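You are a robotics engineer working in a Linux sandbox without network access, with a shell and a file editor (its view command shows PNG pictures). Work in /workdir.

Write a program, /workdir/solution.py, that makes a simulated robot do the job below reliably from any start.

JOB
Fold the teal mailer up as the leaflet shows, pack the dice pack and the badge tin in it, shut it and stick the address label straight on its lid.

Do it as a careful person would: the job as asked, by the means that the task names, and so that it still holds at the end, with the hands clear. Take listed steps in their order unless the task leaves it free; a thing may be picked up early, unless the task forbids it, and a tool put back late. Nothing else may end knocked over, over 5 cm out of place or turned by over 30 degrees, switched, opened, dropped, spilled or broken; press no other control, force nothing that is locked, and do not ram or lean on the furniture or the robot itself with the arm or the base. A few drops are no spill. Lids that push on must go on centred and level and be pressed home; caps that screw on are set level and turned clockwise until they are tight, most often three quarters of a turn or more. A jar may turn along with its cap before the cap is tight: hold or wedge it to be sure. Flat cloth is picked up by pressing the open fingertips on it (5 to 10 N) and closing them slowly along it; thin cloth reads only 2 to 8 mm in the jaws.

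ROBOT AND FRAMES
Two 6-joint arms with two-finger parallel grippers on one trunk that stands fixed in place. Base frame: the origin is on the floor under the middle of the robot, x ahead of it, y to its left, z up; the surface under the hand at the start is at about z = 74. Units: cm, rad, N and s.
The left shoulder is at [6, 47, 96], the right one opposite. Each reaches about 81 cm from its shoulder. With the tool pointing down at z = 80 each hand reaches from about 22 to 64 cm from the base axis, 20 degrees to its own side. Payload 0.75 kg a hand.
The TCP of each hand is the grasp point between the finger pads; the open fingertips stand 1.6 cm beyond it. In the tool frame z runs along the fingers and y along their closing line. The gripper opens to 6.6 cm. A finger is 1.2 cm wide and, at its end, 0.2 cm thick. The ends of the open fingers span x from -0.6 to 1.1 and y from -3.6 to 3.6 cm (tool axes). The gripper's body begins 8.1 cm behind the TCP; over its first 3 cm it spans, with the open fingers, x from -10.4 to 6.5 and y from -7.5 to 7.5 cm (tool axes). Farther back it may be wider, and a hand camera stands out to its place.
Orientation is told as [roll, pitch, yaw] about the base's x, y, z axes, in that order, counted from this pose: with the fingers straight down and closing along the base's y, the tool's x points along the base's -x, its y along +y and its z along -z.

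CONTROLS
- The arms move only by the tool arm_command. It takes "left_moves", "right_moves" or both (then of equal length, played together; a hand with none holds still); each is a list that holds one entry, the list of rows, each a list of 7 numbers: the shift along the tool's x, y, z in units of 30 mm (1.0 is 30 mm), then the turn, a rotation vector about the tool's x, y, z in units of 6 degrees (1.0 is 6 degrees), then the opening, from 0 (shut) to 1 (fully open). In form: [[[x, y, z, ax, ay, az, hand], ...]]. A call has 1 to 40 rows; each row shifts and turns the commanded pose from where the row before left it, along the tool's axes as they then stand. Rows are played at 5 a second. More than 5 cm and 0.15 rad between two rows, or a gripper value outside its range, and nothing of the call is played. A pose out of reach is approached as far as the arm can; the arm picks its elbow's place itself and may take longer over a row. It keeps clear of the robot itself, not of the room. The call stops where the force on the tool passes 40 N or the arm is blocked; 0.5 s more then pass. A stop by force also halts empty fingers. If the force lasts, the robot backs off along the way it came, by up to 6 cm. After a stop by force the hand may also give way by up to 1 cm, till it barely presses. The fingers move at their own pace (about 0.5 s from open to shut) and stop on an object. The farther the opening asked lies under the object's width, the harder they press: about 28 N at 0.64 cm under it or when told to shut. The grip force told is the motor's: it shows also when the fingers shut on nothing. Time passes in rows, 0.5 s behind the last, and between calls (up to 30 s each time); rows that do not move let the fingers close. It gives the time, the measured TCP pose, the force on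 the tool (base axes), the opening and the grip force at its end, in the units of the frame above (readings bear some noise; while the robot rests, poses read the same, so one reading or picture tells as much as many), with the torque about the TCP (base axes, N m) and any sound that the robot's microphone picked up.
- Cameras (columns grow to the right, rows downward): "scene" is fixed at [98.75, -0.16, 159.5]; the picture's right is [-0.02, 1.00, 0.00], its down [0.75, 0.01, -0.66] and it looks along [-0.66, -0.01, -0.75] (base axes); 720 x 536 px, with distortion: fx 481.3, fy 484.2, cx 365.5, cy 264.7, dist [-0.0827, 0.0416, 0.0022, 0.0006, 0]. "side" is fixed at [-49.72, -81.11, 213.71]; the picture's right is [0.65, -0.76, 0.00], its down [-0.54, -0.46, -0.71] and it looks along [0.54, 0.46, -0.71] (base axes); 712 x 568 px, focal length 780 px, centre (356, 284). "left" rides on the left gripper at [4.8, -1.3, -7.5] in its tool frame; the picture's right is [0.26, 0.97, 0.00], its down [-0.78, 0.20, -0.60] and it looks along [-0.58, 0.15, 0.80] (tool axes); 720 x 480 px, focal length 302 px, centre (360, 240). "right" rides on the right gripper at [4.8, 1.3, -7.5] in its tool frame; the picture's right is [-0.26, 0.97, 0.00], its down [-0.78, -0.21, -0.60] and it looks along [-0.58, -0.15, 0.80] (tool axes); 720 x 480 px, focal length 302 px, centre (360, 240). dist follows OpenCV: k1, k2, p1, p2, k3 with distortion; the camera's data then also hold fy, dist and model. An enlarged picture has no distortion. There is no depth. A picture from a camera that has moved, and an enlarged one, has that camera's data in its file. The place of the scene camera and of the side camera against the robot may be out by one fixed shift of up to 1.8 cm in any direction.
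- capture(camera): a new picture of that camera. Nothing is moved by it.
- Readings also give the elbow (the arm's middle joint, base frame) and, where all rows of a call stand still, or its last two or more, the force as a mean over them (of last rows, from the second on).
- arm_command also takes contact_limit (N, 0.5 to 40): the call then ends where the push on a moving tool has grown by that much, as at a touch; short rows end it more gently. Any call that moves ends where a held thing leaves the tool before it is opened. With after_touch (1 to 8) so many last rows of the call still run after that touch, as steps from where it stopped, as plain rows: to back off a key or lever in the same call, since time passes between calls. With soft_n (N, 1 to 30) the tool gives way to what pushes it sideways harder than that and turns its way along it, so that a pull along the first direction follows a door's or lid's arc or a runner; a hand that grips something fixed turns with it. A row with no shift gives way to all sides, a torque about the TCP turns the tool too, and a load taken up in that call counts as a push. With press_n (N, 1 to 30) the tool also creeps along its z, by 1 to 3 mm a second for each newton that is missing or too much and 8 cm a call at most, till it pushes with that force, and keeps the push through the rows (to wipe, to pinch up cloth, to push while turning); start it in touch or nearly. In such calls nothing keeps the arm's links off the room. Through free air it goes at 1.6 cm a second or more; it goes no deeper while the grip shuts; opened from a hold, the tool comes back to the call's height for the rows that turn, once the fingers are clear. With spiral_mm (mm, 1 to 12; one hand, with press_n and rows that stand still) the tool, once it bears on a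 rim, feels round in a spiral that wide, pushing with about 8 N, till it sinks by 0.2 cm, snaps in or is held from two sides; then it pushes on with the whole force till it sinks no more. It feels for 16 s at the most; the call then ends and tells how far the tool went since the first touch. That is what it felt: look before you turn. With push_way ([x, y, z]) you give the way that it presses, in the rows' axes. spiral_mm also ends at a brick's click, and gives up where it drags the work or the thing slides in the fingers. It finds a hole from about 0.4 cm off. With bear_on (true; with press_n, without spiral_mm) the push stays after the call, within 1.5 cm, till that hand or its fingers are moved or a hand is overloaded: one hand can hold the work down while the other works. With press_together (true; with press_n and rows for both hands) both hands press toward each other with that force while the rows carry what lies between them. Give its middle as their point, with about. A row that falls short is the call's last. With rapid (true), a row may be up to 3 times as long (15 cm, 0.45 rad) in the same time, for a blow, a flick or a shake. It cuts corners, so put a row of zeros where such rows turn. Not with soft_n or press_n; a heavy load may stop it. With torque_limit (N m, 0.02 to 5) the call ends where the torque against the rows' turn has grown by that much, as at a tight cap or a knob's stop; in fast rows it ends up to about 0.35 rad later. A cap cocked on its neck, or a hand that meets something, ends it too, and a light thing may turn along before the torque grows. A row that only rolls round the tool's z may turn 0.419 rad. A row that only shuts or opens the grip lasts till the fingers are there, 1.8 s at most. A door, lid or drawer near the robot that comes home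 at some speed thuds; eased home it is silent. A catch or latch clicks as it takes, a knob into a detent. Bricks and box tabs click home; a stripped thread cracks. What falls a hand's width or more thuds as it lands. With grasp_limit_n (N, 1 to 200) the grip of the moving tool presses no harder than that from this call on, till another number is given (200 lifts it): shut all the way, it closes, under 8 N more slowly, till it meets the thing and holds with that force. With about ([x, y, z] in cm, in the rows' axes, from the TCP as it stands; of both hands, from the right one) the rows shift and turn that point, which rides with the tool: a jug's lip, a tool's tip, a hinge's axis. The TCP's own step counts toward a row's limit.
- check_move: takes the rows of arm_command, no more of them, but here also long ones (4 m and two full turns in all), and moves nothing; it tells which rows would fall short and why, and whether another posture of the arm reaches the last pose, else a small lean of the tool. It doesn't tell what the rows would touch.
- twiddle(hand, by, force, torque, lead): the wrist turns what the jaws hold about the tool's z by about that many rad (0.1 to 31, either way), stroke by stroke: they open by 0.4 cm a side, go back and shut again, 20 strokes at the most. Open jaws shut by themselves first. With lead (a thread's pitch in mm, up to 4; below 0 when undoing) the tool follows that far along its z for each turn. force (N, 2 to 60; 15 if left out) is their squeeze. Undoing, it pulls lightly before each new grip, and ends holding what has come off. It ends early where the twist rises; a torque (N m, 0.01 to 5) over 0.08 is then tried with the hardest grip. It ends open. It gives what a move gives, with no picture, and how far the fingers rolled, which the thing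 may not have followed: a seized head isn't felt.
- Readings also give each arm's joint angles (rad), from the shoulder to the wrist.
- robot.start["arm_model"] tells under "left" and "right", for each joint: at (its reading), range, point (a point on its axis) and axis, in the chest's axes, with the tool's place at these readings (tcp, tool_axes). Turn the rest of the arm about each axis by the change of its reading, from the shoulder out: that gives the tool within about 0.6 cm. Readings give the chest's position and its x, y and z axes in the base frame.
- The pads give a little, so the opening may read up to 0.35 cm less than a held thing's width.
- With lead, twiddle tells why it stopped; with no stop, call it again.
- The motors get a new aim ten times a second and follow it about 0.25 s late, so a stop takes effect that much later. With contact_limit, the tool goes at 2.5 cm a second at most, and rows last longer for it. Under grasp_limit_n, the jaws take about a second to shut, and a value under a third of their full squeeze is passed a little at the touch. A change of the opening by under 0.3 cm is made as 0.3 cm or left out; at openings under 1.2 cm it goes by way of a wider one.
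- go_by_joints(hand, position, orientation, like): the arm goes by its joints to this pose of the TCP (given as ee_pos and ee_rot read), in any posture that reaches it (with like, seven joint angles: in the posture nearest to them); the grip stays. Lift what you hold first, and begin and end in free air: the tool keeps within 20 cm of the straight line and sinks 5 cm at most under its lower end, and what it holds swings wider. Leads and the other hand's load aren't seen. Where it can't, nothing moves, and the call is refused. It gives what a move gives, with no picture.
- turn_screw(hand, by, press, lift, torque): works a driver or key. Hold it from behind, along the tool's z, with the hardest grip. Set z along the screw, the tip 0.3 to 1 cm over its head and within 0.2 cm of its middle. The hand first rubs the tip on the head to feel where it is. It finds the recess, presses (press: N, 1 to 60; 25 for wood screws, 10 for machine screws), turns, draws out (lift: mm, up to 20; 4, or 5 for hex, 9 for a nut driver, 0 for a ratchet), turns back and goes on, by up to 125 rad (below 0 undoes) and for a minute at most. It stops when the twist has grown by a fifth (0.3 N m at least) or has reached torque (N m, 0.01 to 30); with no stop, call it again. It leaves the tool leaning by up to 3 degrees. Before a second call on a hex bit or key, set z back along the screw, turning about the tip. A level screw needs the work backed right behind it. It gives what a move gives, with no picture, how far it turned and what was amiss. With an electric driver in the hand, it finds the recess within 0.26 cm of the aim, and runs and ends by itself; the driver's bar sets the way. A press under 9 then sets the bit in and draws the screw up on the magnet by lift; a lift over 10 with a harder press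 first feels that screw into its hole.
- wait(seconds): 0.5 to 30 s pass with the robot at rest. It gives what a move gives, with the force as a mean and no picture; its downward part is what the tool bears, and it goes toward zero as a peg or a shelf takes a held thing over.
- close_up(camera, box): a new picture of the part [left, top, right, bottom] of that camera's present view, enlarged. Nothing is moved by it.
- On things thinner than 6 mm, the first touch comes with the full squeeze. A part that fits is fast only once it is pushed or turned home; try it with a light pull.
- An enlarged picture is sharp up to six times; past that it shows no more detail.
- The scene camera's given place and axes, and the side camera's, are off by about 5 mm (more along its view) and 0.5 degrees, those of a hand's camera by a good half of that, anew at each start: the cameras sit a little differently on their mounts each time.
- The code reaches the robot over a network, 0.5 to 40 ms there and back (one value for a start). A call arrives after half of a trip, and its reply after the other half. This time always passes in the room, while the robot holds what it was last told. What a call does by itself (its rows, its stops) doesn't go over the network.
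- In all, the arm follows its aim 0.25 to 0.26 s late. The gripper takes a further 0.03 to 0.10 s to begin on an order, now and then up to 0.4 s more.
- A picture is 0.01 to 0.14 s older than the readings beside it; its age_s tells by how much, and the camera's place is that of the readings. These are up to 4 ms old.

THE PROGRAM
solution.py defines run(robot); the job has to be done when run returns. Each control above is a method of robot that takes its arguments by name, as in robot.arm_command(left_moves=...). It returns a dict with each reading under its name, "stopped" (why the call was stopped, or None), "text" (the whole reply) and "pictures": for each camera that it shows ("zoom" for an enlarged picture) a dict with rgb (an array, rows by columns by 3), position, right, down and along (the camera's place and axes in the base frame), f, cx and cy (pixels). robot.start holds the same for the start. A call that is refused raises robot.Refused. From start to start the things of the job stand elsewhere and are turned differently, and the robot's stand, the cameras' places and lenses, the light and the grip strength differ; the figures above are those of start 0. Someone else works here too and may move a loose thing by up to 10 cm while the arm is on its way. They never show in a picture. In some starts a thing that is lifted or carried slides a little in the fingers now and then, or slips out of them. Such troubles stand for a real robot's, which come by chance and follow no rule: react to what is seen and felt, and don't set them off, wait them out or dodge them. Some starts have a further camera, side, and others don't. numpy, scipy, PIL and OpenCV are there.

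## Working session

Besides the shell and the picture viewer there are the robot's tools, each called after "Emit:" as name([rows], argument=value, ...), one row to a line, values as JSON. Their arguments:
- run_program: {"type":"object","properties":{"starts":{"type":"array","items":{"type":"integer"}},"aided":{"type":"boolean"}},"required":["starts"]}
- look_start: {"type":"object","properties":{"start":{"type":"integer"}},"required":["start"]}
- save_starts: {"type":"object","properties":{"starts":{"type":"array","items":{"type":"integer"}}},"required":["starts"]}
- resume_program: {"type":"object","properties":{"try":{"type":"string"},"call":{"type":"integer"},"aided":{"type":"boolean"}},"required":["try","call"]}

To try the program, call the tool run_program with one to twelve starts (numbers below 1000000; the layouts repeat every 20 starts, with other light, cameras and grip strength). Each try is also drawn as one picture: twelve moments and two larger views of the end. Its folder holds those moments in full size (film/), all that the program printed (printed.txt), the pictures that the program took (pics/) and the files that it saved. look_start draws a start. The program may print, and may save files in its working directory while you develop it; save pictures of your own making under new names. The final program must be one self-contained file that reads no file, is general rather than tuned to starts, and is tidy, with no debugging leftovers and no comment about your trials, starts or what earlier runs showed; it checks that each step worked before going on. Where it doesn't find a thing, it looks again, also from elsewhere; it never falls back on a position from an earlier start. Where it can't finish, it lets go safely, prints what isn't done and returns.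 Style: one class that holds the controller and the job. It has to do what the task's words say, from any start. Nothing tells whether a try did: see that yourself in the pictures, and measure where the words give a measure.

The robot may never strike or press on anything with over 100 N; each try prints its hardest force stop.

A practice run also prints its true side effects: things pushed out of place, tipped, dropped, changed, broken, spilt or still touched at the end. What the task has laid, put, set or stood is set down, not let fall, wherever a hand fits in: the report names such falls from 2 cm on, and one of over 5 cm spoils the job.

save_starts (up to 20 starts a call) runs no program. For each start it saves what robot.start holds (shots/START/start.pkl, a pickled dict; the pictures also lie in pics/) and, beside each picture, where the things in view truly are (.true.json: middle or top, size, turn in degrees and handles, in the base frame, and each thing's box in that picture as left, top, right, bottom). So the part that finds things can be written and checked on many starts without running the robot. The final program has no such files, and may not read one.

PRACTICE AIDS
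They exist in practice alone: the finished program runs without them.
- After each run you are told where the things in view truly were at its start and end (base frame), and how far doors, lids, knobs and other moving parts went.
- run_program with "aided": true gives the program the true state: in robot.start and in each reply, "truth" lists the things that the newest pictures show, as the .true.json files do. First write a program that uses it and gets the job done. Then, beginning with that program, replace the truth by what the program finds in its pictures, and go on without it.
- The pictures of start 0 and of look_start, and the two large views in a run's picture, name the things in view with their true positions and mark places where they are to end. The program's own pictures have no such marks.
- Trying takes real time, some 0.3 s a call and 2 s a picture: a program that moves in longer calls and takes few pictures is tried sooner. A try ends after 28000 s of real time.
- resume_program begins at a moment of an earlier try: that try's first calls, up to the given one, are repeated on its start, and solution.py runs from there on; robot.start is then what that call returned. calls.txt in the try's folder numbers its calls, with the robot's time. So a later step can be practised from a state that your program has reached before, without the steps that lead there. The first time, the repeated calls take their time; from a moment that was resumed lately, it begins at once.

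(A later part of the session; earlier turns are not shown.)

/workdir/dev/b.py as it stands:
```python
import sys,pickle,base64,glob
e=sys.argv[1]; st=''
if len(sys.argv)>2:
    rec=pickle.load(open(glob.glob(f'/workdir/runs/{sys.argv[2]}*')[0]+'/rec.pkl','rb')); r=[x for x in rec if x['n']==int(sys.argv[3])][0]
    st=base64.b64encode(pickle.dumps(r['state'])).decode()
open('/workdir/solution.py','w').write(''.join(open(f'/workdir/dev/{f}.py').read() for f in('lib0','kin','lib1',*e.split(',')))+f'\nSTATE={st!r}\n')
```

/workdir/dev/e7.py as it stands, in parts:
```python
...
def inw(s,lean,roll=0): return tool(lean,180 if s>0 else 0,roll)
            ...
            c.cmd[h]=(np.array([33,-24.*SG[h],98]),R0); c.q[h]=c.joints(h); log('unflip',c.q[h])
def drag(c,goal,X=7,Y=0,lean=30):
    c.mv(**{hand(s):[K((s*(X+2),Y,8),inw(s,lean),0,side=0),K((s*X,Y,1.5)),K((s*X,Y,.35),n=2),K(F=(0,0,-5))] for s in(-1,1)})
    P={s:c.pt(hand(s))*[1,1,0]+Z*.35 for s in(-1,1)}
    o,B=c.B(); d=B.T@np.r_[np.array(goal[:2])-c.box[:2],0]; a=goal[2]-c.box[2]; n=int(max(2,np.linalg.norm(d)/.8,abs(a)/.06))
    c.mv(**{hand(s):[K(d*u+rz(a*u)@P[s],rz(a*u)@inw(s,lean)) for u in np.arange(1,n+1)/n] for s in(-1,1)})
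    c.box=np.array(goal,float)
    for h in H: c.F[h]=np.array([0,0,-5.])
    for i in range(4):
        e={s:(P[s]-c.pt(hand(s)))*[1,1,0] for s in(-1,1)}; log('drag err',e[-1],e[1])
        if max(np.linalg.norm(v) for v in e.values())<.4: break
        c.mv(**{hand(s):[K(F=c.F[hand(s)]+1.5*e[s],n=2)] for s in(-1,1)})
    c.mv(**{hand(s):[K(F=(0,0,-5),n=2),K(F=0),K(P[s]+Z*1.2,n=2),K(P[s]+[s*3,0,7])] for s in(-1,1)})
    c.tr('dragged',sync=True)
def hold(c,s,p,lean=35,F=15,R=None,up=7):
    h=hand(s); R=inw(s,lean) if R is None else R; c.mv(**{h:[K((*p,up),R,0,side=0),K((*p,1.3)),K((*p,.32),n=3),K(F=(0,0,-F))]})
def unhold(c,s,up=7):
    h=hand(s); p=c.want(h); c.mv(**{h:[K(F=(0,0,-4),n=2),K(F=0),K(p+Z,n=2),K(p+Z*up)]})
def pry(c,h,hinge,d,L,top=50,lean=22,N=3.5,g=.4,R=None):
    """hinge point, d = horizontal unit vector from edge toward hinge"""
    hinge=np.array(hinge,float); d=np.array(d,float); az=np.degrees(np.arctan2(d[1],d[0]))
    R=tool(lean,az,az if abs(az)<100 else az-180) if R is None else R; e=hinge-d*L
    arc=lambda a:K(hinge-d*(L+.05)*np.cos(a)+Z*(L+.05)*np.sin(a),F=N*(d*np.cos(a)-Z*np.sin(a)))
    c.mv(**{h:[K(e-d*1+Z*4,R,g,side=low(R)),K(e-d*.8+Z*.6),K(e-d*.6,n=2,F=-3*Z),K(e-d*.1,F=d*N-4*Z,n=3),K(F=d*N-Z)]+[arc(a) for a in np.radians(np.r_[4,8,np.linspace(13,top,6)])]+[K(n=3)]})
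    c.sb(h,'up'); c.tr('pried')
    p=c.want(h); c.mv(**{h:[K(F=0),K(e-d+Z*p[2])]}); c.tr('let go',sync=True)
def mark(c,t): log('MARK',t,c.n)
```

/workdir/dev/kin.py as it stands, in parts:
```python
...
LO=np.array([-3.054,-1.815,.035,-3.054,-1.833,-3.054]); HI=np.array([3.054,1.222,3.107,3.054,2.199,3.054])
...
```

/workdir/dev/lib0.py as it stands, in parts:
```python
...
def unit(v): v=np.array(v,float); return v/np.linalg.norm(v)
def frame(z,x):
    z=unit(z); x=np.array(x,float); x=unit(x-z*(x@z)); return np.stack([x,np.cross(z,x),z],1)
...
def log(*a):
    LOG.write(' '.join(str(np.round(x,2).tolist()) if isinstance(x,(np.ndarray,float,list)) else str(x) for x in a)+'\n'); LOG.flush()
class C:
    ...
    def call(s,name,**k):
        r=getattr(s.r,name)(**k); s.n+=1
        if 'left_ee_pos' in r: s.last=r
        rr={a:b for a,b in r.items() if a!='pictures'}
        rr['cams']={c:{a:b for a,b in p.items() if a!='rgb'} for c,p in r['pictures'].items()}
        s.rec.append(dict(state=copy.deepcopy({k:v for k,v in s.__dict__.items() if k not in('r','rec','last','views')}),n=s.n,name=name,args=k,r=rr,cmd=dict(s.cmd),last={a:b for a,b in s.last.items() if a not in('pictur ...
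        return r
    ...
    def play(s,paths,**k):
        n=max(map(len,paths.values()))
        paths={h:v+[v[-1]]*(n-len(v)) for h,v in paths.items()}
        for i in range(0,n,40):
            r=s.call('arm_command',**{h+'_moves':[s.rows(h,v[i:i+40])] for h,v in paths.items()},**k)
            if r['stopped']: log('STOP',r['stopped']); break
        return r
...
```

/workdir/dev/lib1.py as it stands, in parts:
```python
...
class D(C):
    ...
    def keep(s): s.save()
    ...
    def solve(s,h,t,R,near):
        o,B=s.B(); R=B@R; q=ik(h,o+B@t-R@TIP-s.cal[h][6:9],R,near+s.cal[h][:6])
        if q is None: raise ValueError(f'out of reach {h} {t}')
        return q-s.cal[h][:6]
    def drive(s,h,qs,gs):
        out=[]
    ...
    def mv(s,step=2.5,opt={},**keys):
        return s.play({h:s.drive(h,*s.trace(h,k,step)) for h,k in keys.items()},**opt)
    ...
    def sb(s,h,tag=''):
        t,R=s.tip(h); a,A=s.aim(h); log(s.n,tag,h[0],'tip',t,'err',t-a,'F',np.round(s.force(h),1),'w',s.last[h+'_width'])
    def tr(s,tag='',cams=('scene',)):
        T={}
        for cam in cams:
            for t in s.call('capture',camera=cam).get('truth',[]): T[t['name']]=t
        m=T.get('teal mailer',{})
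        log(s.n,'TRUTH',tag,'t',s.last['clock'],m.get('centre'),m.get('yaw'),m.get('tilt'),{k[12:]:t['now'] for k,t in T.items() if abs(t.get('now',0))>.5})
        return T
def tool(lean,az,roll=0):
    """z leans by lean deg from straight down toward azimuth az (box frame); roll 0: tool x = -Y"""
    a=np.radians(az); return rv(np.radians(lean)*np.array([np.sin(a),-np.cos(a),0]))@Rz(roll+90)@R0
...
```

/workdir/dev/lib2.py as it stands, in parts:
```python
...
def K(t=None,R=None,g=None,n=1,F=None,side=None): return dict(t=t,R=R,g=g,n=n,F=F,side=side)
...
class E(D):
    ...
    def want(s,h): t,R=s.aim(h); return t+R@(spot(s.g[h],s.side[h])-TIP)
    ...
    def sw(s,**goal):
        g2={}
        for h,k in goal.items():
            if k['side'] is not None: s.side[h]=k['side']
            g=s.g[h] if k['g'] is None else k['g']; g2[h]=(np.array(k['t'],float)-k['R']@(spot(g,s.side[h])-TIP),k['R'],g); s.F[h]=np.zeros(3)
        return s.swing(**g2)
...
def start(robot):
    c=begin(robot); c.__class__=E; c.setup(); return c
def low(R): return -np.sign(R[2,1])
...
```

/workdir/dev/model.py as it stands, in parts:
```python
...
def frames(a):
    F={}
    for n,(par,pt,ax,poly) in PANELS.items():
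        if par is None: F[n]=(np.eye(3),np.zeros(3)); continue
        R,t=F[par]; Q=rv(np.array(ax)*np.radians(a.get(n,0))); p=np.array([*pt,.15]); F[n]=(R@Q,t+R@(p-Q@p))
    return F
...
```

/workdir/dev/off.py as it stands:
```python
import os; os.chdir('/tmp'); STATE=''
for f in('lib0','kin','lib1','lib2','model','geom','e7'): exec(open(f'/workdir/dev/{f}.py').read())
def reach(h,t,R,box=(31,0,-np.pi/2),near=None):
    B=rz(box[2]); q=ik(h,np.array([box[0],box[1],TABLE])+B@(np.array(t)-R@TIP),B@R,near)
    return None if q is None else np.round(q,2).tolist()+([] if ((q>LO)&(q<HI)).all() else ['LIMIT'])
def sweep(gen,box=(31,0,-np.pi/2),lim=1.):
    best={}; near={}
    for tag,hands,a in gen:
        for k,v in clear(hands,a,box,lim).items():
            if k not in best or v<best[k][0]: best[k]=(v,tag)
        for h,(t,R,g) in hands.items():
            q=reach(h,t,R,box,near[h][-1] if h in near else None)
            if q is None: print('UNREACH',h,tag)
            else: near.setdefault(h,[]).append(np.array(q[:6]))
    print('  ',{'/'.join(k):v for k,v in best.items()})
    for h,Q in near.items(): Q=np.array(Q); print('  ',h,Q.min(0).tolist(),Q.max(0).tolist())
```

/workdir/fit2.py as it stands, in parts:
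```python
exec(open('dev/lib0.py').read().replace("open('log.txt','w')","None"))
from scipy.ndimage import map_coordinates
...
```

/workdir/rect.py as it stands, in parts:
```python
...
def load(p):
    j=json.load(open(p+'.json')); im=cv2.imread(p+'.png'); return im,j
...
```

View /workdir/start0/pics/000_scene.png

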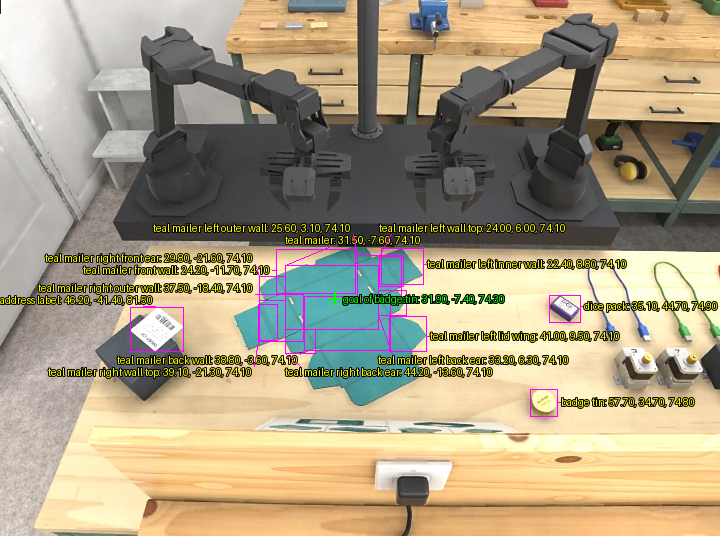

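```bash
cd /workdir; for d in runs/00[2-6]*; do echo $d; ls $d/pics | grep png | tr '\n' ' '; echo; done; cat dev/e1.py
```

```text
runs/002_start1
000_left.png 000_right.png 000_scene.png 000_side.png 001_zoom.png 002_zoom.png 003_zoom.png 004_zoom.png 005_zoom.png 
runs/003_start1
000_left.png 000_right.png 000_scene.png 000_side.png 
runs/004_start14
000_left.png 000_right.png 000_scene.png 000_side.png 004_left.png 006_left.png 009_left.png 011_left.png 014_left.png 016_left.png 019_left.png 022_left.png 025_left.png 029_left.png 033_left.png 037_left.png 041_left.png 044_left.png 046_left.png 049_left.png 051_left.png 054_left.png 057_left.png 060_left.png 062_left.png 065_left.png 070_right.png 072_right.png 075_right.png 077_right.png 080_right.png 082_right.png 084_right.png 086_right.png 089_right.png 091_right.png 093_right.png 096_right.png 098_right.png 101_right.png 103_right.png 106_right.png 108_right.png 110_right.png 113_right.png 115_right.png 117_right.png 120_right.png 
runs/004_start16
000_left.png 000_right.png 000_scene.png 000_side.png 004_left.png 007_left.png 009_left.png 012_left.png 014_left.png 017_left.png 020_left.png 022_left.png 026_left.png 030_left.png 034_left.png 038_left.png 042_left.png 044_left.png 047_left.png 049_left.png 052_left.png 054_left.png 057_left.png 059_left.png 062_left.png 065_left.png 070_right.png 072_right.png 074_right.png 077_right.png 079_right.png 081_right.png 084_right.png 086_right.png 089_right.png 091_right.png 094_right.png 098_right.png 100_right.png 102_right.png 104_right.png 106_right.png 109_right.png 112_right.png 115_right.png 117_right.png 119_right.png 121_right.png 
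runs/005_start0
000_left.png 000_right.png 000_scene.png 000_side.png 063_zoom.png 064_left.png 067_zoom.png 068_left.png 072_zoom.png 073_left.png 076_zoom.png 077_left.png 
runs/006_start14
000_left.png 000_right.png 000_scene.png 000_side.png 004_left.png 005_right.png 008_left.png 009_right.png 013_left.png 014_right.png 016_left.png 018_right.png 022_left.png 023_right.png 039_left.png 044_left.png 046_left.png 048_left.png 050_left.png 052_left.png 055_left.png 057_left.png 058_right.png 060_left.png 061_right.png 064_left.png 065_right.png 067_left.png 068_right.png 071_left.png 072_right.png 074_left.png 075_right.png 078_left.png 079_right.png 081_left.png 082_right.png 085_left.png 086_right.png 
def run(robot):
    c=C(robot)
    h='left'
    p,R=c.cmd[h]
    r=c.go(h,p+[0,0,-10]); c.st(h,'down'); log(r['text'],list(r['pictures']))
    for i in range(3): c.go(h,n=2); c.st(h,'zero')
    c.go(h,p); c.st(h,'up')
    c.go(h,p+[0,10,0]); c.st(h,'y+')
    c.go(h,p); c.st(h,'y-')
    for i in range(5): c.go(h,c.cmd[h][0]+[0,.2,0]); c.st(h,'small')
    c.go(h,[35,35,82],R0,0); c.st(h,'over table')
    for i in range(16): c.go(h,c.cmd[h][0]+[0,0,-.5]); c.st(h,'small down')
    for i in range(2): c.go(h,n=2); c.st(h,'zero')
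    for i in range(5): c.go(h,c.cmd[h][0]+[0,0,.5]); c.st(h,'small up')
    r=c.go(h,c.cmd[h][0]+[0,0,4]); c.st(h,'up')
    r=c.go(h,c.cmd[h][0]+[0,0,-8],step=.5,contact_limit=4); c.st(h,'touch'); log(r['text'])
    for i in range(2): c.go(h,n=2); c.st(h,'zero')
    r=c.go(h,c.cmd[h][0]+[0,0,8]); c.st(h,'up')
    r=c.call('check_move',left_moves=[[[0,30,0,0,0,0,1]]]); log(r['text'])
    c.save()
```

```bash
cd /workdir; dev/m 005 2 800 063 067 072 076; python3 -c "
import cv2; print(cv2.imread('v/a.png').shape)"
```

```text
(1200, 1600, 3)
```

View /workdir/v/a.png

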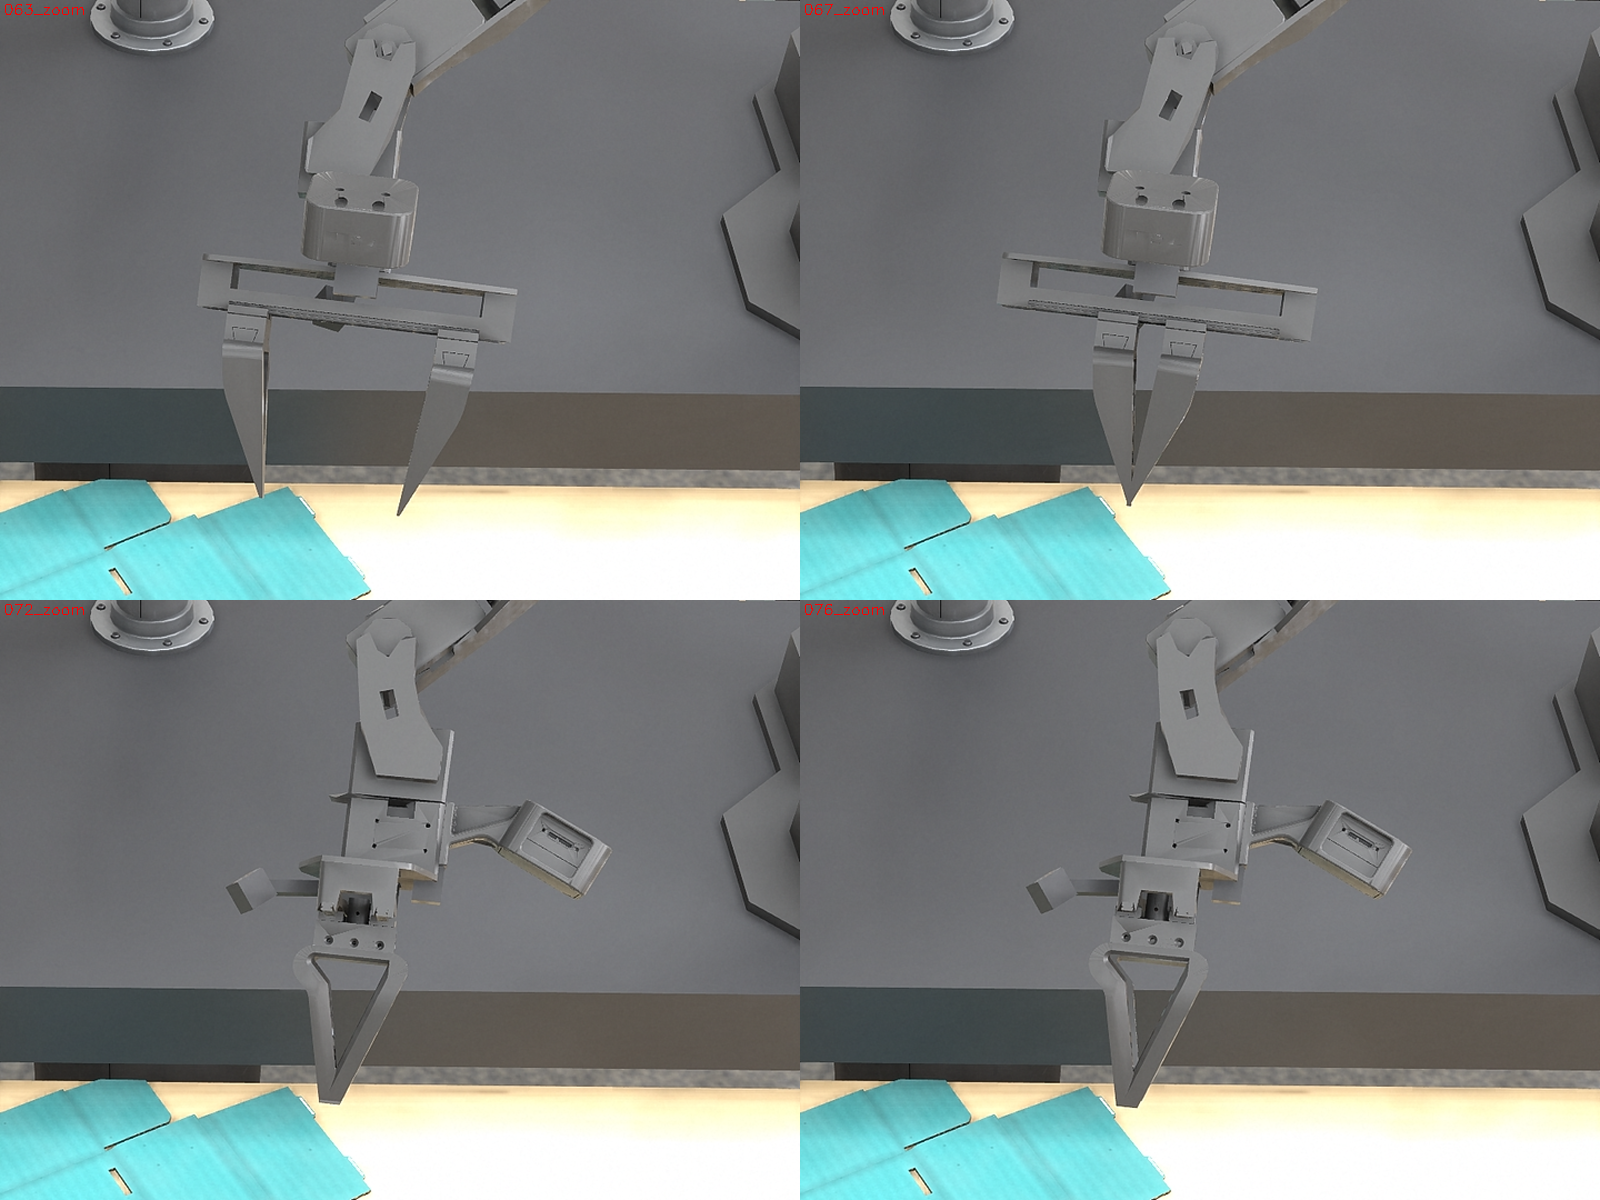

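```bash
cd /workdir; dev/m 002 3 520 001 002 003 004 005 000_side; python3 -c "
import cv2; print(cv2.imread('v/a.png').shape)"
```

```text
(780, 1560, 3)
```

View /workdir/v/a.png

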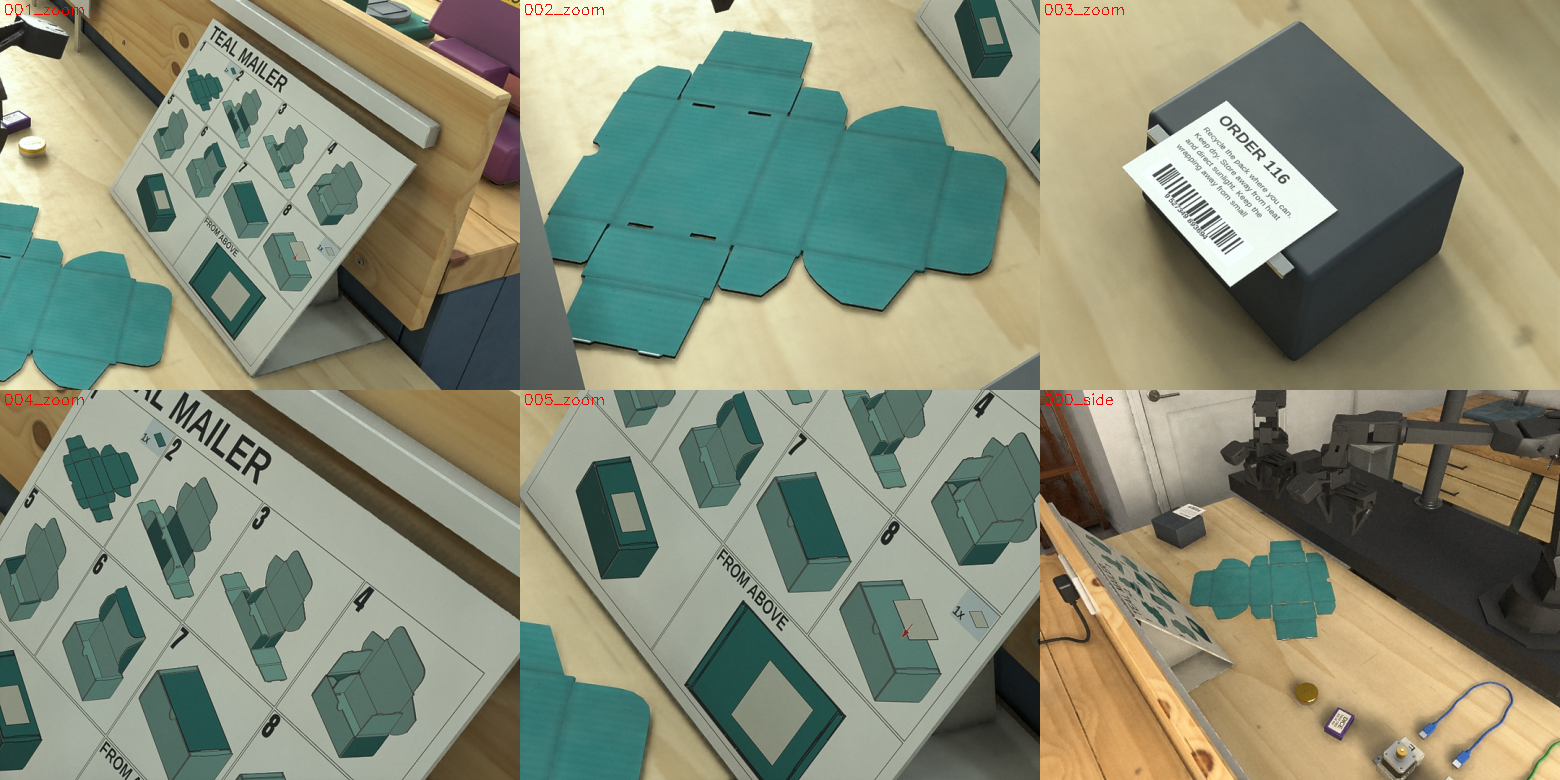

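```bash
cd /workdir; python3 -c "
import cv2,numpy as np
im=cv2.imread('runs/002_start1/pics/005_zoom.png'); print(im.shape)
cv2.imwrite('v/a.png',im)"
```

```text
(540, 720, 3)
```

View /workdir/v/a.png

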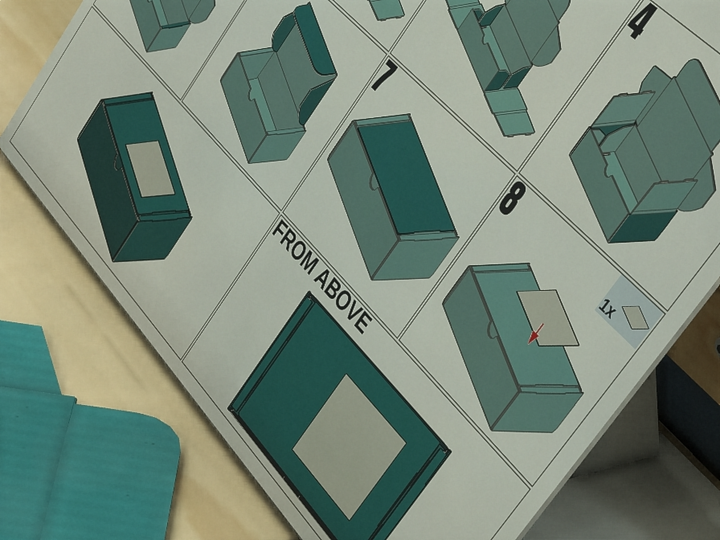

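```bash
cd /workdir; cat > /tmp/lf.py <<'E'
import pickle,numpy as np,cv2,glob
out=[]
for s in range(20):
    d=pickle.load(open(f'shots/{s}/start.pkl','rb'))
    best=None
    for cam,p in d['pictures'].items():
        if cam!='side': continue
        c=np.array(p['position']); 
        print(s,cam,np.round(c),p['f'])
        if c[0]<40:
            R=np.stack([p['right'],p['down'],p['along']],1)
            ys,ts=np.meshgrid(np.linspace(30,-30,480),np.linspace(36,-2,304))
            X=np.stack([62+ts*.34,ys,74+ts*.94],-1); q=(X-c)@R; u=(q[...,:2]/q[...,2:]*p['f']+[p['cx'],p['cy']]).astype(np.float32)
            im=cv2.remap(p['rgb'][...,::-1].copy(),u[...,0],u[...,1],cv2.INTER_CUBIC); cv2.putText(im,str(s),(3,20),0,.7,(0,0,255),2); out.append(im)
while len(out)%3: out.append(out[0]*0)
cv2.imwrite('v/a.png',np.vstack([np.hstack(out[i:i+3]) for i in range(0,len(out),3)]))
E
python3 /tmp/lf.py
```

```text
0 side [-50. -81. 214.] 780.3
1 side [ 82.  60. 144.] 524.7
2 side [ -52. -112.  197.] 780.3
3 side [-26. 138. 186.] 780.3
4 side [ 89.  53. 141.] 528.0
5 side [-48. -86. 210.] 780.3
6 side [-16.  93. 159.] 780.3
7 side [ -45. -110.  198.] 780.3
8 side [  7.  42. 170.] 601.5
9 side [ -4. -12. 182.] 633.5
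10 side [-11. -58. 196.] 761.7
11 side [ -41. -121.  202.] 780.3
12 side [  8. -52. 172.] 628.6
13 side [-42. 112. 191.] 780.3
14 side [-20. 127. 185.] 780.3
15 side [ 87. -16. 165.] 568.2
16 side [ 95. -99. 162.] 780.3
17 side [ 84. -98. 174.] 780.3
18 side [ 86.  26. 169.] 523.7
19 side [-26. -71. 187.] 780.3
```

View /workdir/v/a.png

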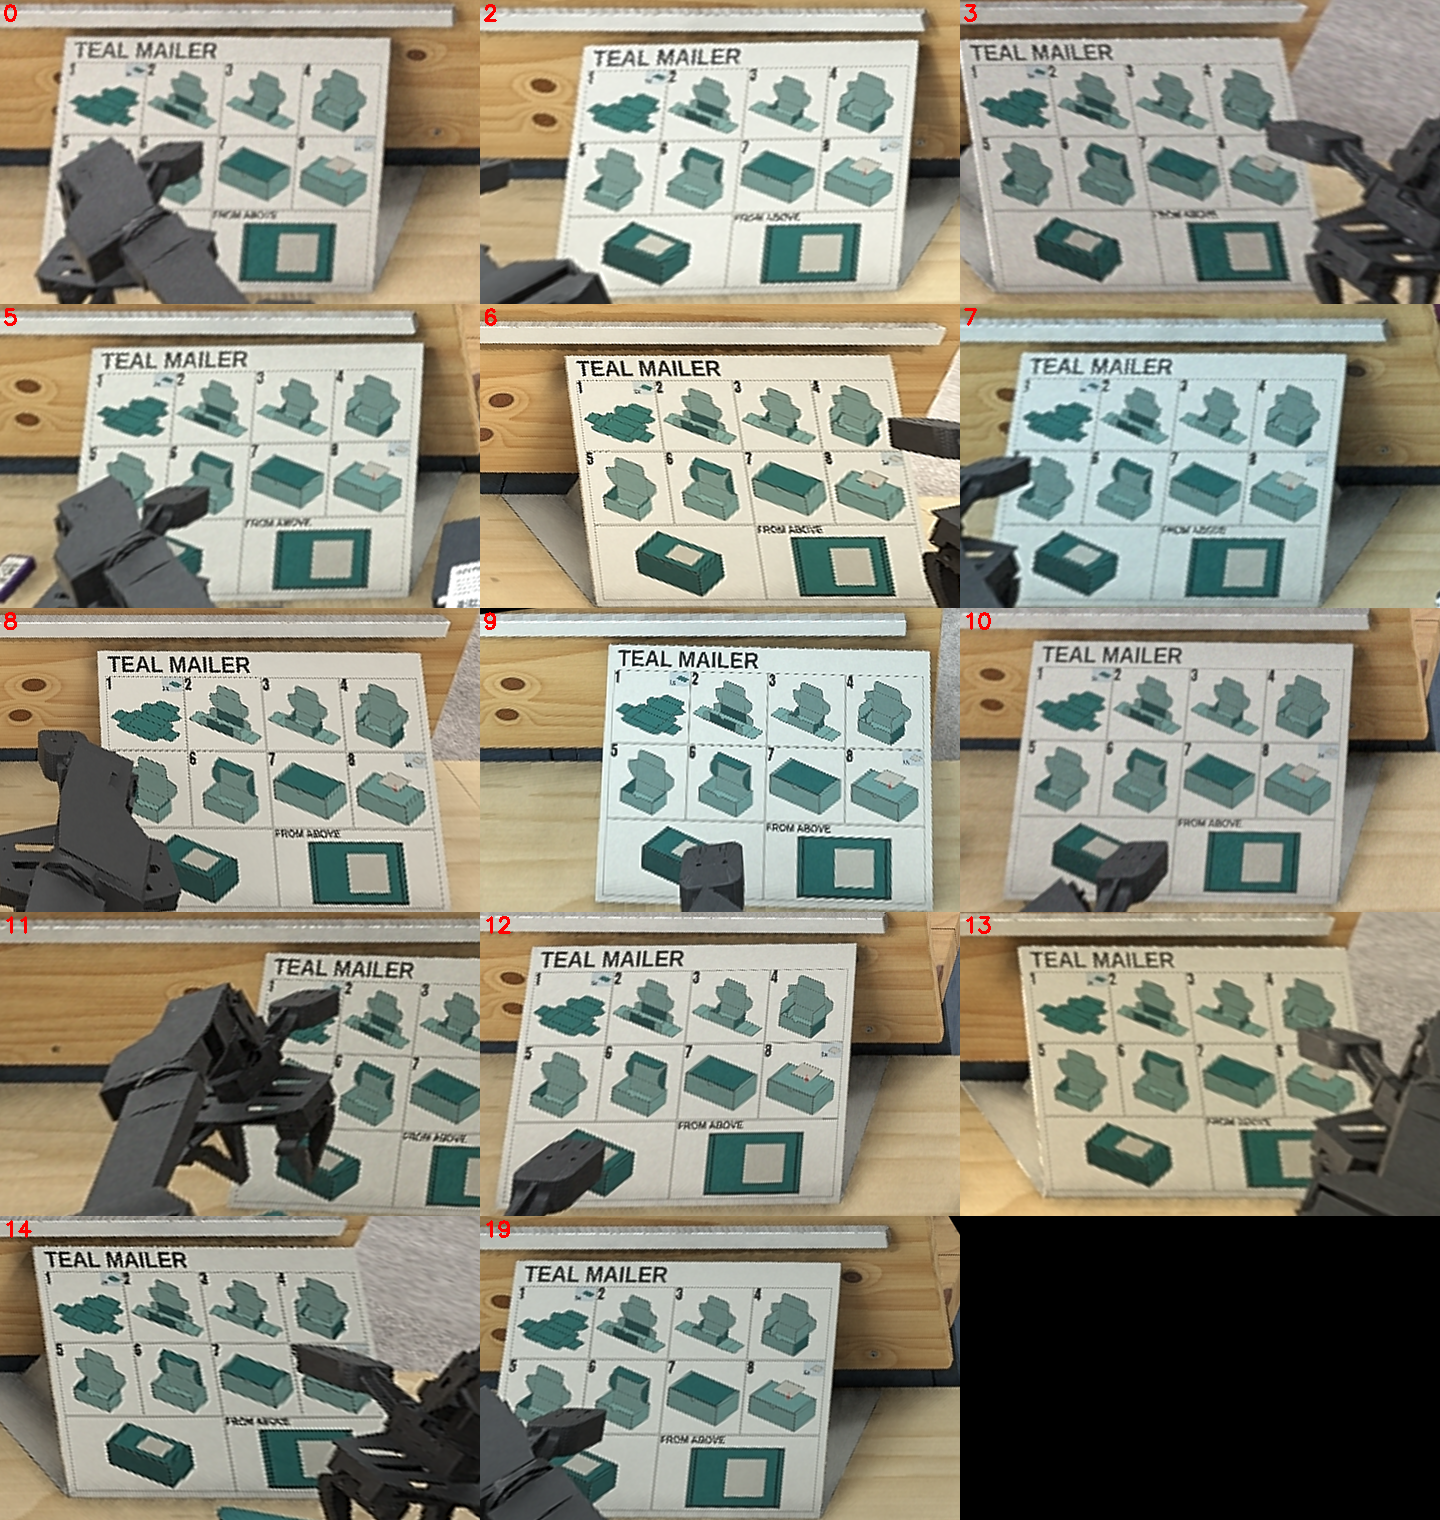

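```bash
cd /workdir
cat > /tmp/o1.py <<'E'
exec(open('/workdir/dev/off.py').read())
def wingpose(th,ph,yaw,roll,p=(-11.7,18.0)):
    Q,o=frames({'back':th,'wingL':ph})['wingL']; z=np.array([np.cos(np.radians(yaw)),-np.sin(np.radians(yaw)),0])
    R=frame(z,[0,roll,0]); return o+Q@[*p,.15],Q@R
for yaw in(0,15,25):
  for roll in(1,):
    print(yaw,roll)
    def gen():
        for th in np.arange(0,151,10):
            ph=np.interp(th,[0,50],[40,5]); t,R=wingpose(th,ph,yaw,roll)
            yield th,{'left':(t,R,.03),'right':(np.array([15.3,0,.3]),inw(1,40),0)},{'back':th,'wingL':ph}
    sweep(gen(),box=(32,0,-np.pi/2),lim=2.5)
    for th in(0,50,100,150): print(th,reach('left',*wingpose(th,np.interp(th,[0,50],[40,5]),yaw,roll),box=(32,0,-np.pi/2)))
E
python3 /tmp/o1.py
```

```text
0 1
   {'l/fing+1/wingL': (0.0, np.int64(0)), 'l/fing-1/wingL': (0.0, np.int64(0)), 'r/fing+1/table': (1.3, np.int64(0)), 'r/fing+1/outerR': (1.2, np.int64(0)), 'r/fing+1/topR': (1.0, np.int64(0)), 'r/fing+1/innerR': (1.0, np.int64(0)), 'r/fing-1/table': (0.8, np.int64(0)), 'r/fing-1/outerR': (1.2, np.int64(0)), 'r/fing-1/topR': (0.8, np.int64(0)), 'r/fing-1/innerR': (0.5, np.int64(0)), 'l/big/table': (-2.3, np.int64(150)), 'l/big/innerL': (-0.1, np.int64(120)), 'r/rail/wingR': (2.5, np.int64(110)), 'l/rail/table': (-2.3, np.int64(150)), 'l/body/table': (0.1, np.int64(150)), 'r/fing+1/bearR': (1.9, np.int64(150)), 'l/fing+1/table': (2.1, np.int64(150)), 'l/fing+1/innerL': (1.8, np.int64(150)), 'l/rail/innerL': (1.5, np.int64(150)), 'l/body/innerL': (2.2, np.int64(150)), 'l/cam/platform': (2.3, np.int64(150)), 'r/fing-1/bearR': (2.5, np.int64(150))}
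   left [0.35, 0.69, 1.5, 1.24, 0.82, -1.15] [0.61, 0.97, 2.33, 2.21, 1.73, 2.65]
   right [0.6, 0.54, 2.22, 1.66, 0.56, -0.95] [0.6, 0.54, 2.22, 1.66, 0.56, -0.95]
0 [0.42, 0.85, 1.5, 1.24, 0.83, 2.65]
50 [0.35, 0.84, 1.83, 1.92, 1.33, 1.14]
100 [0.47, 0.7, 2.22, 2.12, 1.47, 0.01]
150 [0.61, 0.97, 2.31, 2.21, 1.73, -1.15]
15 1
   {'l/fing+1/wingL': (0.0, np.int64(0)), 'l/fing-1/table': (2.5, np.int64(0)), 'l/fing-1/wingL': (0.0, np.int64(0)), 'l/rail/table': (-0.8, np.int64(150)), 'r/fing+1/table': (1.3, np.int64(0)), 'r/fing+1/outerR': (1.2, np.int64(0)), 'r/fing+1/topR': (1.0, np.int64(0)), 'r/fing+1/innerR': (1.0, np.int64(0)), 'r/fing-1/table': (0.8, np.int64(0)), 'r/fing-1/outerR': (1.2, np.int64(0)), 'r/fing-1/topR': (0.8, np.int64(0)), 'r/fing-1/innerR': (0.5, np.int64(0)), 'r/rail/wingR': (2.5, np.int64(110)), 'l/big/table': (-0.6, np.int64(150)), 'l/rail/platform': (0.1, np.int64(150)), 'l/big/innerL': (1.0, np.int64(150)), 'l/body/platform': (0.0, np.int64(150)), 'r/fing+1/bearR': (1.9, np.int64(150)), 'l/cam/platform': (0.5, np.int64(150)), 'r/fing-1/bearR': (2.5, np.int64(150))}
   left [0.34, 0.5, 1.17, 1.01, 1.05, -1.15] [0.77, 1.01, 2.49, 2.61, 1.69, 2.88]
   right [0.6, 0.54, 2.22, 1.66, 0.56, -0.95] [0.6, 0.54, 2.22, 1.66, 0.56, -0.95]
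0 [0.39, 1.01, 1.17, 1.01, 1.17, 2.88]
50 [0.34, 0.78, 1.7, 1.59, 1.23, 1.4]
100 [0.5, 0.5, 2.29, 2.1, 1.13, 0.13]
150 [0.77, 0.88, 2.47, 2.61, 1.69, -1.15]
25 1
   {'l/fing+1/wingL': (0.0, np.int64(0)), 'l/fing-1/table': (2.3, np.int64(0)), 'l/fing-1/wingL': (0.0, np.int64(0)), 'l/rail/table': (0.1, np.int64(150)), 'r/fing+1/table': (1.3, np.int64(0)), 'r/fing+1/outerR': (1.2, np.int64(0)), 'r/fing+1/topR': (1.0, np.int64(0)), 'r/fing+1/innerR': (1.0, np.int64(0)), 'r/fing-1/table': (0.8, np.int64(0)), 'r/fing-1/outerR': (1.2, np.int64(0)), 'r/fing-1/topR': (0.8, np.int64(0)), 'r/fing-1/innerR': (0.5, np.int64(0)), 'r/rail/wingR': (2.5, np.int64(110)), 'l/rail/platform': (0.0, np.int64(140)), 'l/body/platform': (0.0, np.int64(150)), 'l/big/table': (0.4, np.int64(150)), 'r/fing+1/bearR': (1.9, np.int64(150)), 'l/fing+1/platform': (1.8, np.int64(150)), 'l/cam/platform': (0.5, np.int64(150)), 'l/big/innerL': (2.2, np.int64(150)), 'r/fing-1/bearR': (2.5, np.int64(150))}
   left [0.34, 0.38, 0.86, 0.94, 0.89, -1.1] [0.93, 1.17, 2.56, 2.92, 1.63, 3.02]
   right [0.6, 0.54, 2.22, 1.66, 0.56, -0.95] [0.6, 0.54, 2.22, 1.66, 0.56, -0.95]
0 [0.38, 1.17, 0.86, 0.94, 1.44, 3.02]
50 [0.34, 0.78, 1.59, 1.37, 1.22, 1.6]
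100 [0.55, 0.38, 2.3, 2.04, 0.89, 0.26]
150 [0.93, 0.8, 2.54, 2.92, 1.63, -1.1]
```

```bash
cd /workdir; python3 - <<'E'
import re
s=open('dev/lib1.py').read()
s=s.replace("        return q-s.cal[h][:6]\n","        q=q-s.cal[h][:6]\n        if ((q<LO+.02)|(q>HI-.02)).any(): raise ValueError(f'joint limit {h} {t} {np.round(q,2)}')\n        return q\n")
open('dev/lib1.py','w').write(s)
s=open('dev/lib0.py').read()
s=s.replace("            if r['stopped']: log('STOP'","            if 'out of reach' in r['text'] and not r['stopped']: r['stopped']='reach: '+r['text'][:300]\n            if r['stopped']: log('STOP'")
open('dev/lib0.py','w').write(s)
s=open('dev/e7.py').read()
i=s.index('def pry'); j=s.index('def mark')
s=s[:i]+'''def pry(c,h,hinge,d,L,top=40,lean=18,N=4,g=.7,R=None,up=4,D=8):
    """hinge point, d = horizontal unit vector from edge toward hinge; ends holding the edge up"""
    hinge=np.array(hinge,float); d=np.array(d,float); az=np.degrees(np.arctan2(d[1],d[0]))
    R=tool(lean,az,az if abs(az)<100 else az-180) if R is None else R; e=hinge-d*L
    arc=lambda a:K(hinge-d*(L+.1)*np.cos(a)+Z*(L+.1)*np.sin(a),F=N*(d*np.cos(a)-Z*np.sin(a)))
    c.mv(**{h:[K(e-d*1+Z*up,R,g,side=low(R)),K(e-d*.8+Z*.6),K(e-d*.5,n=2,F=-2*Z),K(e-d*.1,F=d*N-2*Z,n=2),K(F=d*N-D*Z,n=2)]})
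    c.mv(**{h:[K(F=d*N-Z,n=2)]+[arc(a) for a in np.radians(np.r_[np.arange(0,top,4.5),top])]+[K(n=3)]})
    c.sb(h,'up')
'''+s[j:]
open('dev/e7.py','w').write(s)
E
cat > dev/e9.py <<'E'
def wingpose(th,ph,yaw=12,p=(-11.6,18.2)):
    Q,o=frames({'back':th,'wingL':ph})['wingL']; z=np.array([np.cos(np.radians(yaw)),-np.sin(np.radians(yaw)),0])
    return o+Q@[*p,.15],Q@frame(z,[0,1,0])
def back_wall(c):
    h='left'
    hold(c,1,(4,16),F=18)
    pry(c,h,(-8.22,17.6,0),(1,0,0),4.92,top=42); c.tr('pried')
    p=c.want(h); c.mv(left=[K(p+[-1,0,.3],F=0),K(p+[-3,0,3])]); c.tr('let go',sync=True)
    R=wingpose(0,40)[1]; sd=low(R); d=unit(R[:,2]*[1,1,0]); p=np.array([-11.6,18.2,0])
    c.sw(left=K(p-d*3.5+Z*6,R,.4,side=sd))
    c.mv(left=[K(p-d*3.3+Z*1),K(p-d*3+Z*.1,n=2,F=-Z),K(p+Z*.15,n=6),K(n=1)]); c.sb(h,'under'); c.tr('under',('scene','left'))
    t,R=wingpose(0,40)
    c.mv(left=[K(p+Z*1,F=0),K(t+[0,0,-.2],n=3)]); c.mv(left=[K(t,g=0,n=5),K(n=3)]); c.side[h]=0; c.sb(h,'pinch'); c.tr('pinch')
    unhold(c,1); hold(c,1,(15.3,0),40,18); mark(c,'pinched')
    def go(a,b,n):
        c.mv(left=[K(*wingpose(th,np.interp(th,[0,60],[40,5]))) for th in np.linspace(a,b,n+1)[1:]]); c.sb(h,b); c.tr(b)
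    go(0,50,10); go(50,100,10); go(100,140,8); c.call('wait',seconds=6); go(140,86,10)
    t,R=wingpose(86,5); c.mv(left=[K(g=.4,n=4),K(t-R[:,2]*5)]); c.tr('released',('scene','side'),sync=True)
    c.mv(left=[K(t-R[:,2]*8+Z*3)]); unhold(c,1); c.tr('end',sync=True); mark(c,'back done')
def run(robot):
    c=start(robot)
    try: c.tr('start',sync=True); back_wall(c)
    finally: c.keep()
E
python3 dev/b.py lib2,model,e7,e9 019 29
```

```text
(no output)
```

Emit:
resume_program(try="runs/019_start14", call=29, aided=true)

```text
start 14: the program ran to its end; ended at 117 s after 32 calls; force stops 0; side effects: none; picture: runs/023_start14/film.png
truly, at the start (base frame, cm): teal mailer middle [32.6, 1.7, 74.1], turned -103.0 degrees; dice pack middle [39.8, 39.2, 74.9], turned -36.0 degrees; teal mailer inside top [33.0, 1.7, 74.3], turned -103.0 degrees; badge tin middle [49.3, 39.2, 74.8], turned -11.0 degrees; address label middle [34.6, -36.4, 81.5], turned -88.0 degrees; teal mailer right back ear middle [38.1, -11.1, 74.1], turned to 0.0 degrees (shut 90.0, open 0.0); teal mailer right outer wall middle [29.9, -10.3, 74.1], turned to -0.0 degrees (shut 90.0, open 0.0); teal mailer right wall top middle [29.2, -13.5, 74.1], turned to 0.0 degrees (shut 90.0, open 0.0); teal mailer right inner wall middle [28.5, -16.6, 74.1], turned to 0.0 degrees (shut 90.0, open 0.0); teal mailer back wall middle [40.7, -0.1, 74.1], turned to -0.0 degrees (shut 90.0, open 0.0); teal mailer right front ear middle [22.1, -7.6, 74.1], turned to -0.0 degrees (shut 90.0, open 0.0); teal mailer right lid wing middle [46.5, -12.0, 74.1], turned to 0.0 degrees (shut 90.0, open 0.0); teal mailer left inner wall middle [36.6, 20.1, 74.1], turned to 0.0 degrees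 (shut 90.0, open 0.0); teal mailer left wall top middle [35.9, 17.0, 74.1], turned to 0.0 degrees (shut 90.0, open 0.0); teal mailer lid middle [48.7, -1.8, 74.1], turned to -0.0 degrees (shut 90.0, open 0.0); teal mailer front wall middle [24.4, 3.5, 74.1], turned to 0.0 degrees (shut 90.0, open 0.0)
truly, at the end (base frame, cm): teal mailer middle [33.0, 0.2, 74.2], turned -92.0 degrees; dice pack middle [39.8, 39.2, 74.9], turned -36.0 degrees; teal mailer inside top [33.4, 0.2, 74.3], turned -92.0 degrees; badge tin middle [49.3, 39.2, 74.8], turned -11.0 degrees; address label middle [34.6, -36.4, 81.5], turned -88.0 degrees; teal mailer right wall top middle [32.4, -15.3, 74.2], turned to 0.3 degrees (shut 90.0, open 0.0); teal mailer right inner wall middle [32.3, -18.6, 74.2], turned to 0.2 degrees (shut 90.0, open 0.0); teal mailer right outer wall middle [32.5, -12.1, 74.2], turned to -0.0 degrees (shut 90.0, open 0.0); teal mailer right back ear middle [38.7, -11.4, 76.9], turned to -0.1 degrees (shut 90.0, open 0.0); teal mailer right lid wing middle [40.7, -10.4, 85.0], turned to 0.4 degrees (shut 90.0, open 0.0); teal mailer left lid wing middle [40.9, 10.2, 85.2], turned to 17.9 degrees (shut 90.0, open 0.0); teal mailer right front ear middle [24.3, -10.8, 74.2], turned to 1.3 degrees (shut 90.0, open 0.0); teal mailer left back ear middle [39.6, 11.3, 76.9], turned to -0.2 degrees (shut 90.0, open 0.0); teal mailer left inner wall middle [33.8, 19.0, 74.2], turned to 0.1 degrees (shut 90.0, open 0.0); teal mailer back wall middle [39.2, 0.0, 77.0], turned to 75.1 degrees (shut 90.0, open 0.0); teal mailer lid middle [41.2, -0.1, 85.0], turned to 1.3 degrees (shut 90.0, open 0.0)
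truly, parts that move: teal mailer right back ear turns from 90 (shut) to 0 (open) degrees: 0 at the start, -0.1 to 0.2 on the way, -0.1 at the end; teal mailer right outer wall turns from 90 (shut) to 0 (open) degrees: -0 at the start, -1 to 0.3 on the way, -0 at the end; teal mailer right wall top turns from 90 (shut) to 0 (open) degrees: 0 at the start, -0.2 to 1.8 on the way, 0.3 at the end; teal mailer right inner wall turns from 90 (shut) to 0 (open) degrees: 0 at the start, 0 to 0.2 on the way, 0.2 at the end; teal mailer back wall turns from 90 (shut) to 0 (open) degrees: -0 at the start, -0.1 to 75.4 on the way, 75.1 at the end; teal mailer right front ear turns from 90 (shut) to 0 (open) degrees: -0 at the start, -0 to 1.3 on the way, 1.3 at the end; teal mailer right lid wing turns from 90 (shut) to 0 (open) degrees: 0 at the start, 0 to 0.4 on the way, 0.4 at the end; teal mailer left inner wall turns from 90 (shut) to 0 (open) degrees: 0 at the start, 0 to 0.1 on the way, 0.1 at the end
```

```bash
cd /workdir; dev/l
```

```text
/workdir/runs/023_start14
30 TRUTH start t 54.6 [32.7 0.3 74.2] -92.0 0 
33 up l tip [-10.05 16.38 3.53] err [1.9 -1.22 0.17] F [0.8 0.7 0.0] w 4.62
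34 TRUTH pried t 66.6 [32.7 0.3 74.2] -92.0 0 llw=5.3
36 TRUTH let go t 68.0 [32.7 0.3 74.2] -92.0 0 llw=5.3
39 under l tip [-13.96 19.45 0.14] err [-2.36 1.25 -0.01] F [3.6 -0.8 -3.0] w 2.59
41 TRUTH under t 82.4 [32.7 0.3 74.2] -92.0 0 llw=5.3
43 pinch l tip [-10.99 18.47 2.71] err [-0.24 0.27 0.31] F [0.5 -0.2 -0.6] w 0.17
44 TRUTH pinch t 86.0 [32.7 0.3 74.2] -92.0 0 llw=39.0
MARK pinched 46
47 50 l tip [-11.84 13.62 10.43] err [-0.3 0.47 0.07] F [-0.3 -1.4 1.0] w 0.17
48 TRUTH 50 t 96.9 [32.4 0.2 74.6] -91.0 2 rwt=1.8 llw=11.3 rfe=0.7 l=11.7
49 100 l tip [-12.03 3.63 13.09] err [-0.44 0.75 0.38] F [2.8 0.7 -1.1] w 0.17
50 TRUTH 100 t 99.9 [32.4 0.2 74.2] -91.0 0 rwt=0.6 llw=6.6 rfe=1.3 l=11.2
51 140 l tip [-11.98 -4.2 8.54] err [-0.39 0.39 0.39] F [4.3 1.4 -2.3] w 0.21
52 TRUTH 140 t 102.1 [32.7 0.1 74.1] -92.0 0 rwt=0.6 llw=9.0 rfe=1.3
54 86 l tip [-11.9 6.28 13.03] err [-0.32 0.28 0.09] F [0.9 -0.1 0] w 0.17
55 TRUTH 86 t 111.4 [32.8 0.1 74.2] -92.0 0 rwt=1.1 llw=7.0 row=-0.9 rfe=1.3 l=2.6
58 TRUTH released t 113.8 [32.8 0.1 74.2] -92.0 0 rwt=0.9 llw=17.9 rfe=1.3
61 TRUTH end t 117.3 [33.0 0.2 74.2] -92.0 0 llw=17.9 rfe=1.3 bw=75.1 l=1.3
MARK back done 61
```

```bash
cd /workdir
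python3 - <<'E'
s=open('/workdir/dev/e7.py').read()
s=s.replace("[arc(a) for a in np.radians(np.r_[np.arange(0,top,4.5),top])]+[K(n=3)]})\n    c.sb(h,'up')","[arc(a) for a in np.radians(np.linspace(0,top,rows+1)[1:])]+[K(n=1),K(e-d*.5+Z*L*np.sin(np.radians(top)),F=0),K(e-d*1.5+Z*up)]},step=5)").replace("up=4,D=8","up=4,D=8,rows=4")
s=s.replace("def drag(c,goal,X=7,","def drag(c,goal,X=17.5,")
open('/workdir/dev/e7.py','w').write(s)
E
cat > dev/e10.py <<'E'
def front_wall(c):
    h='left'; X=-4.5
    hold(c,1,(6,-1.5),40,18)
    pry(c,h,(X,-5.4,0),(0,1,0),5.88,top=45); c.tr('pried',sync=True)
    R=tool(25,90,90); P=lambda a,r=5:np.array([X,-5.4-r*np.cos(np.radians(a)),r*np.sin(np.radians(a))])
    c.mv(left=[K(P(0,7)+Z*2,R,.7),K(P(0,6.7)+Z*.3),K(P(0,6.5),F=-Z,n=2),K(P(0,5.6)+Z*.1,F=(0,2,0),n=3),K(P(8,5.3))]+[K(P(a),F=0) for a in range(15,71,8)]); c.sb(h); c.tr('ploughed',('scene','left'))
    unhold(c,1,3); hold(c,1,(12,2),45,18,up=3)
    c.mv(left=[K(P(a,4.8),g=0) for a in range(80,151,7)]); c.sb(h); c.tr('over',('scene','side'))
    c.call('wait',seconds=6); c.tr('over')
    c.mv(left=[K(P(a,4.8)) for a in range(143,70,-12)]+[K(P(60,7))]); unhold(c,1); c.tr('front',('scene','side'),sync=True); mark(c,'front done')
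def run(robot):
    c=start(robot)
    try:
        c.sw(left=K((-22,0,10),inw(-1,30),0,side=0)); drag(c,(40.5,0,-np.pi/2)); mark(c,'P2'); front_wall(c)
    finally: c.keep()
E
python3 dev/b.py lib2,model,e7,e10 023 61
```

```text
(no output)
```

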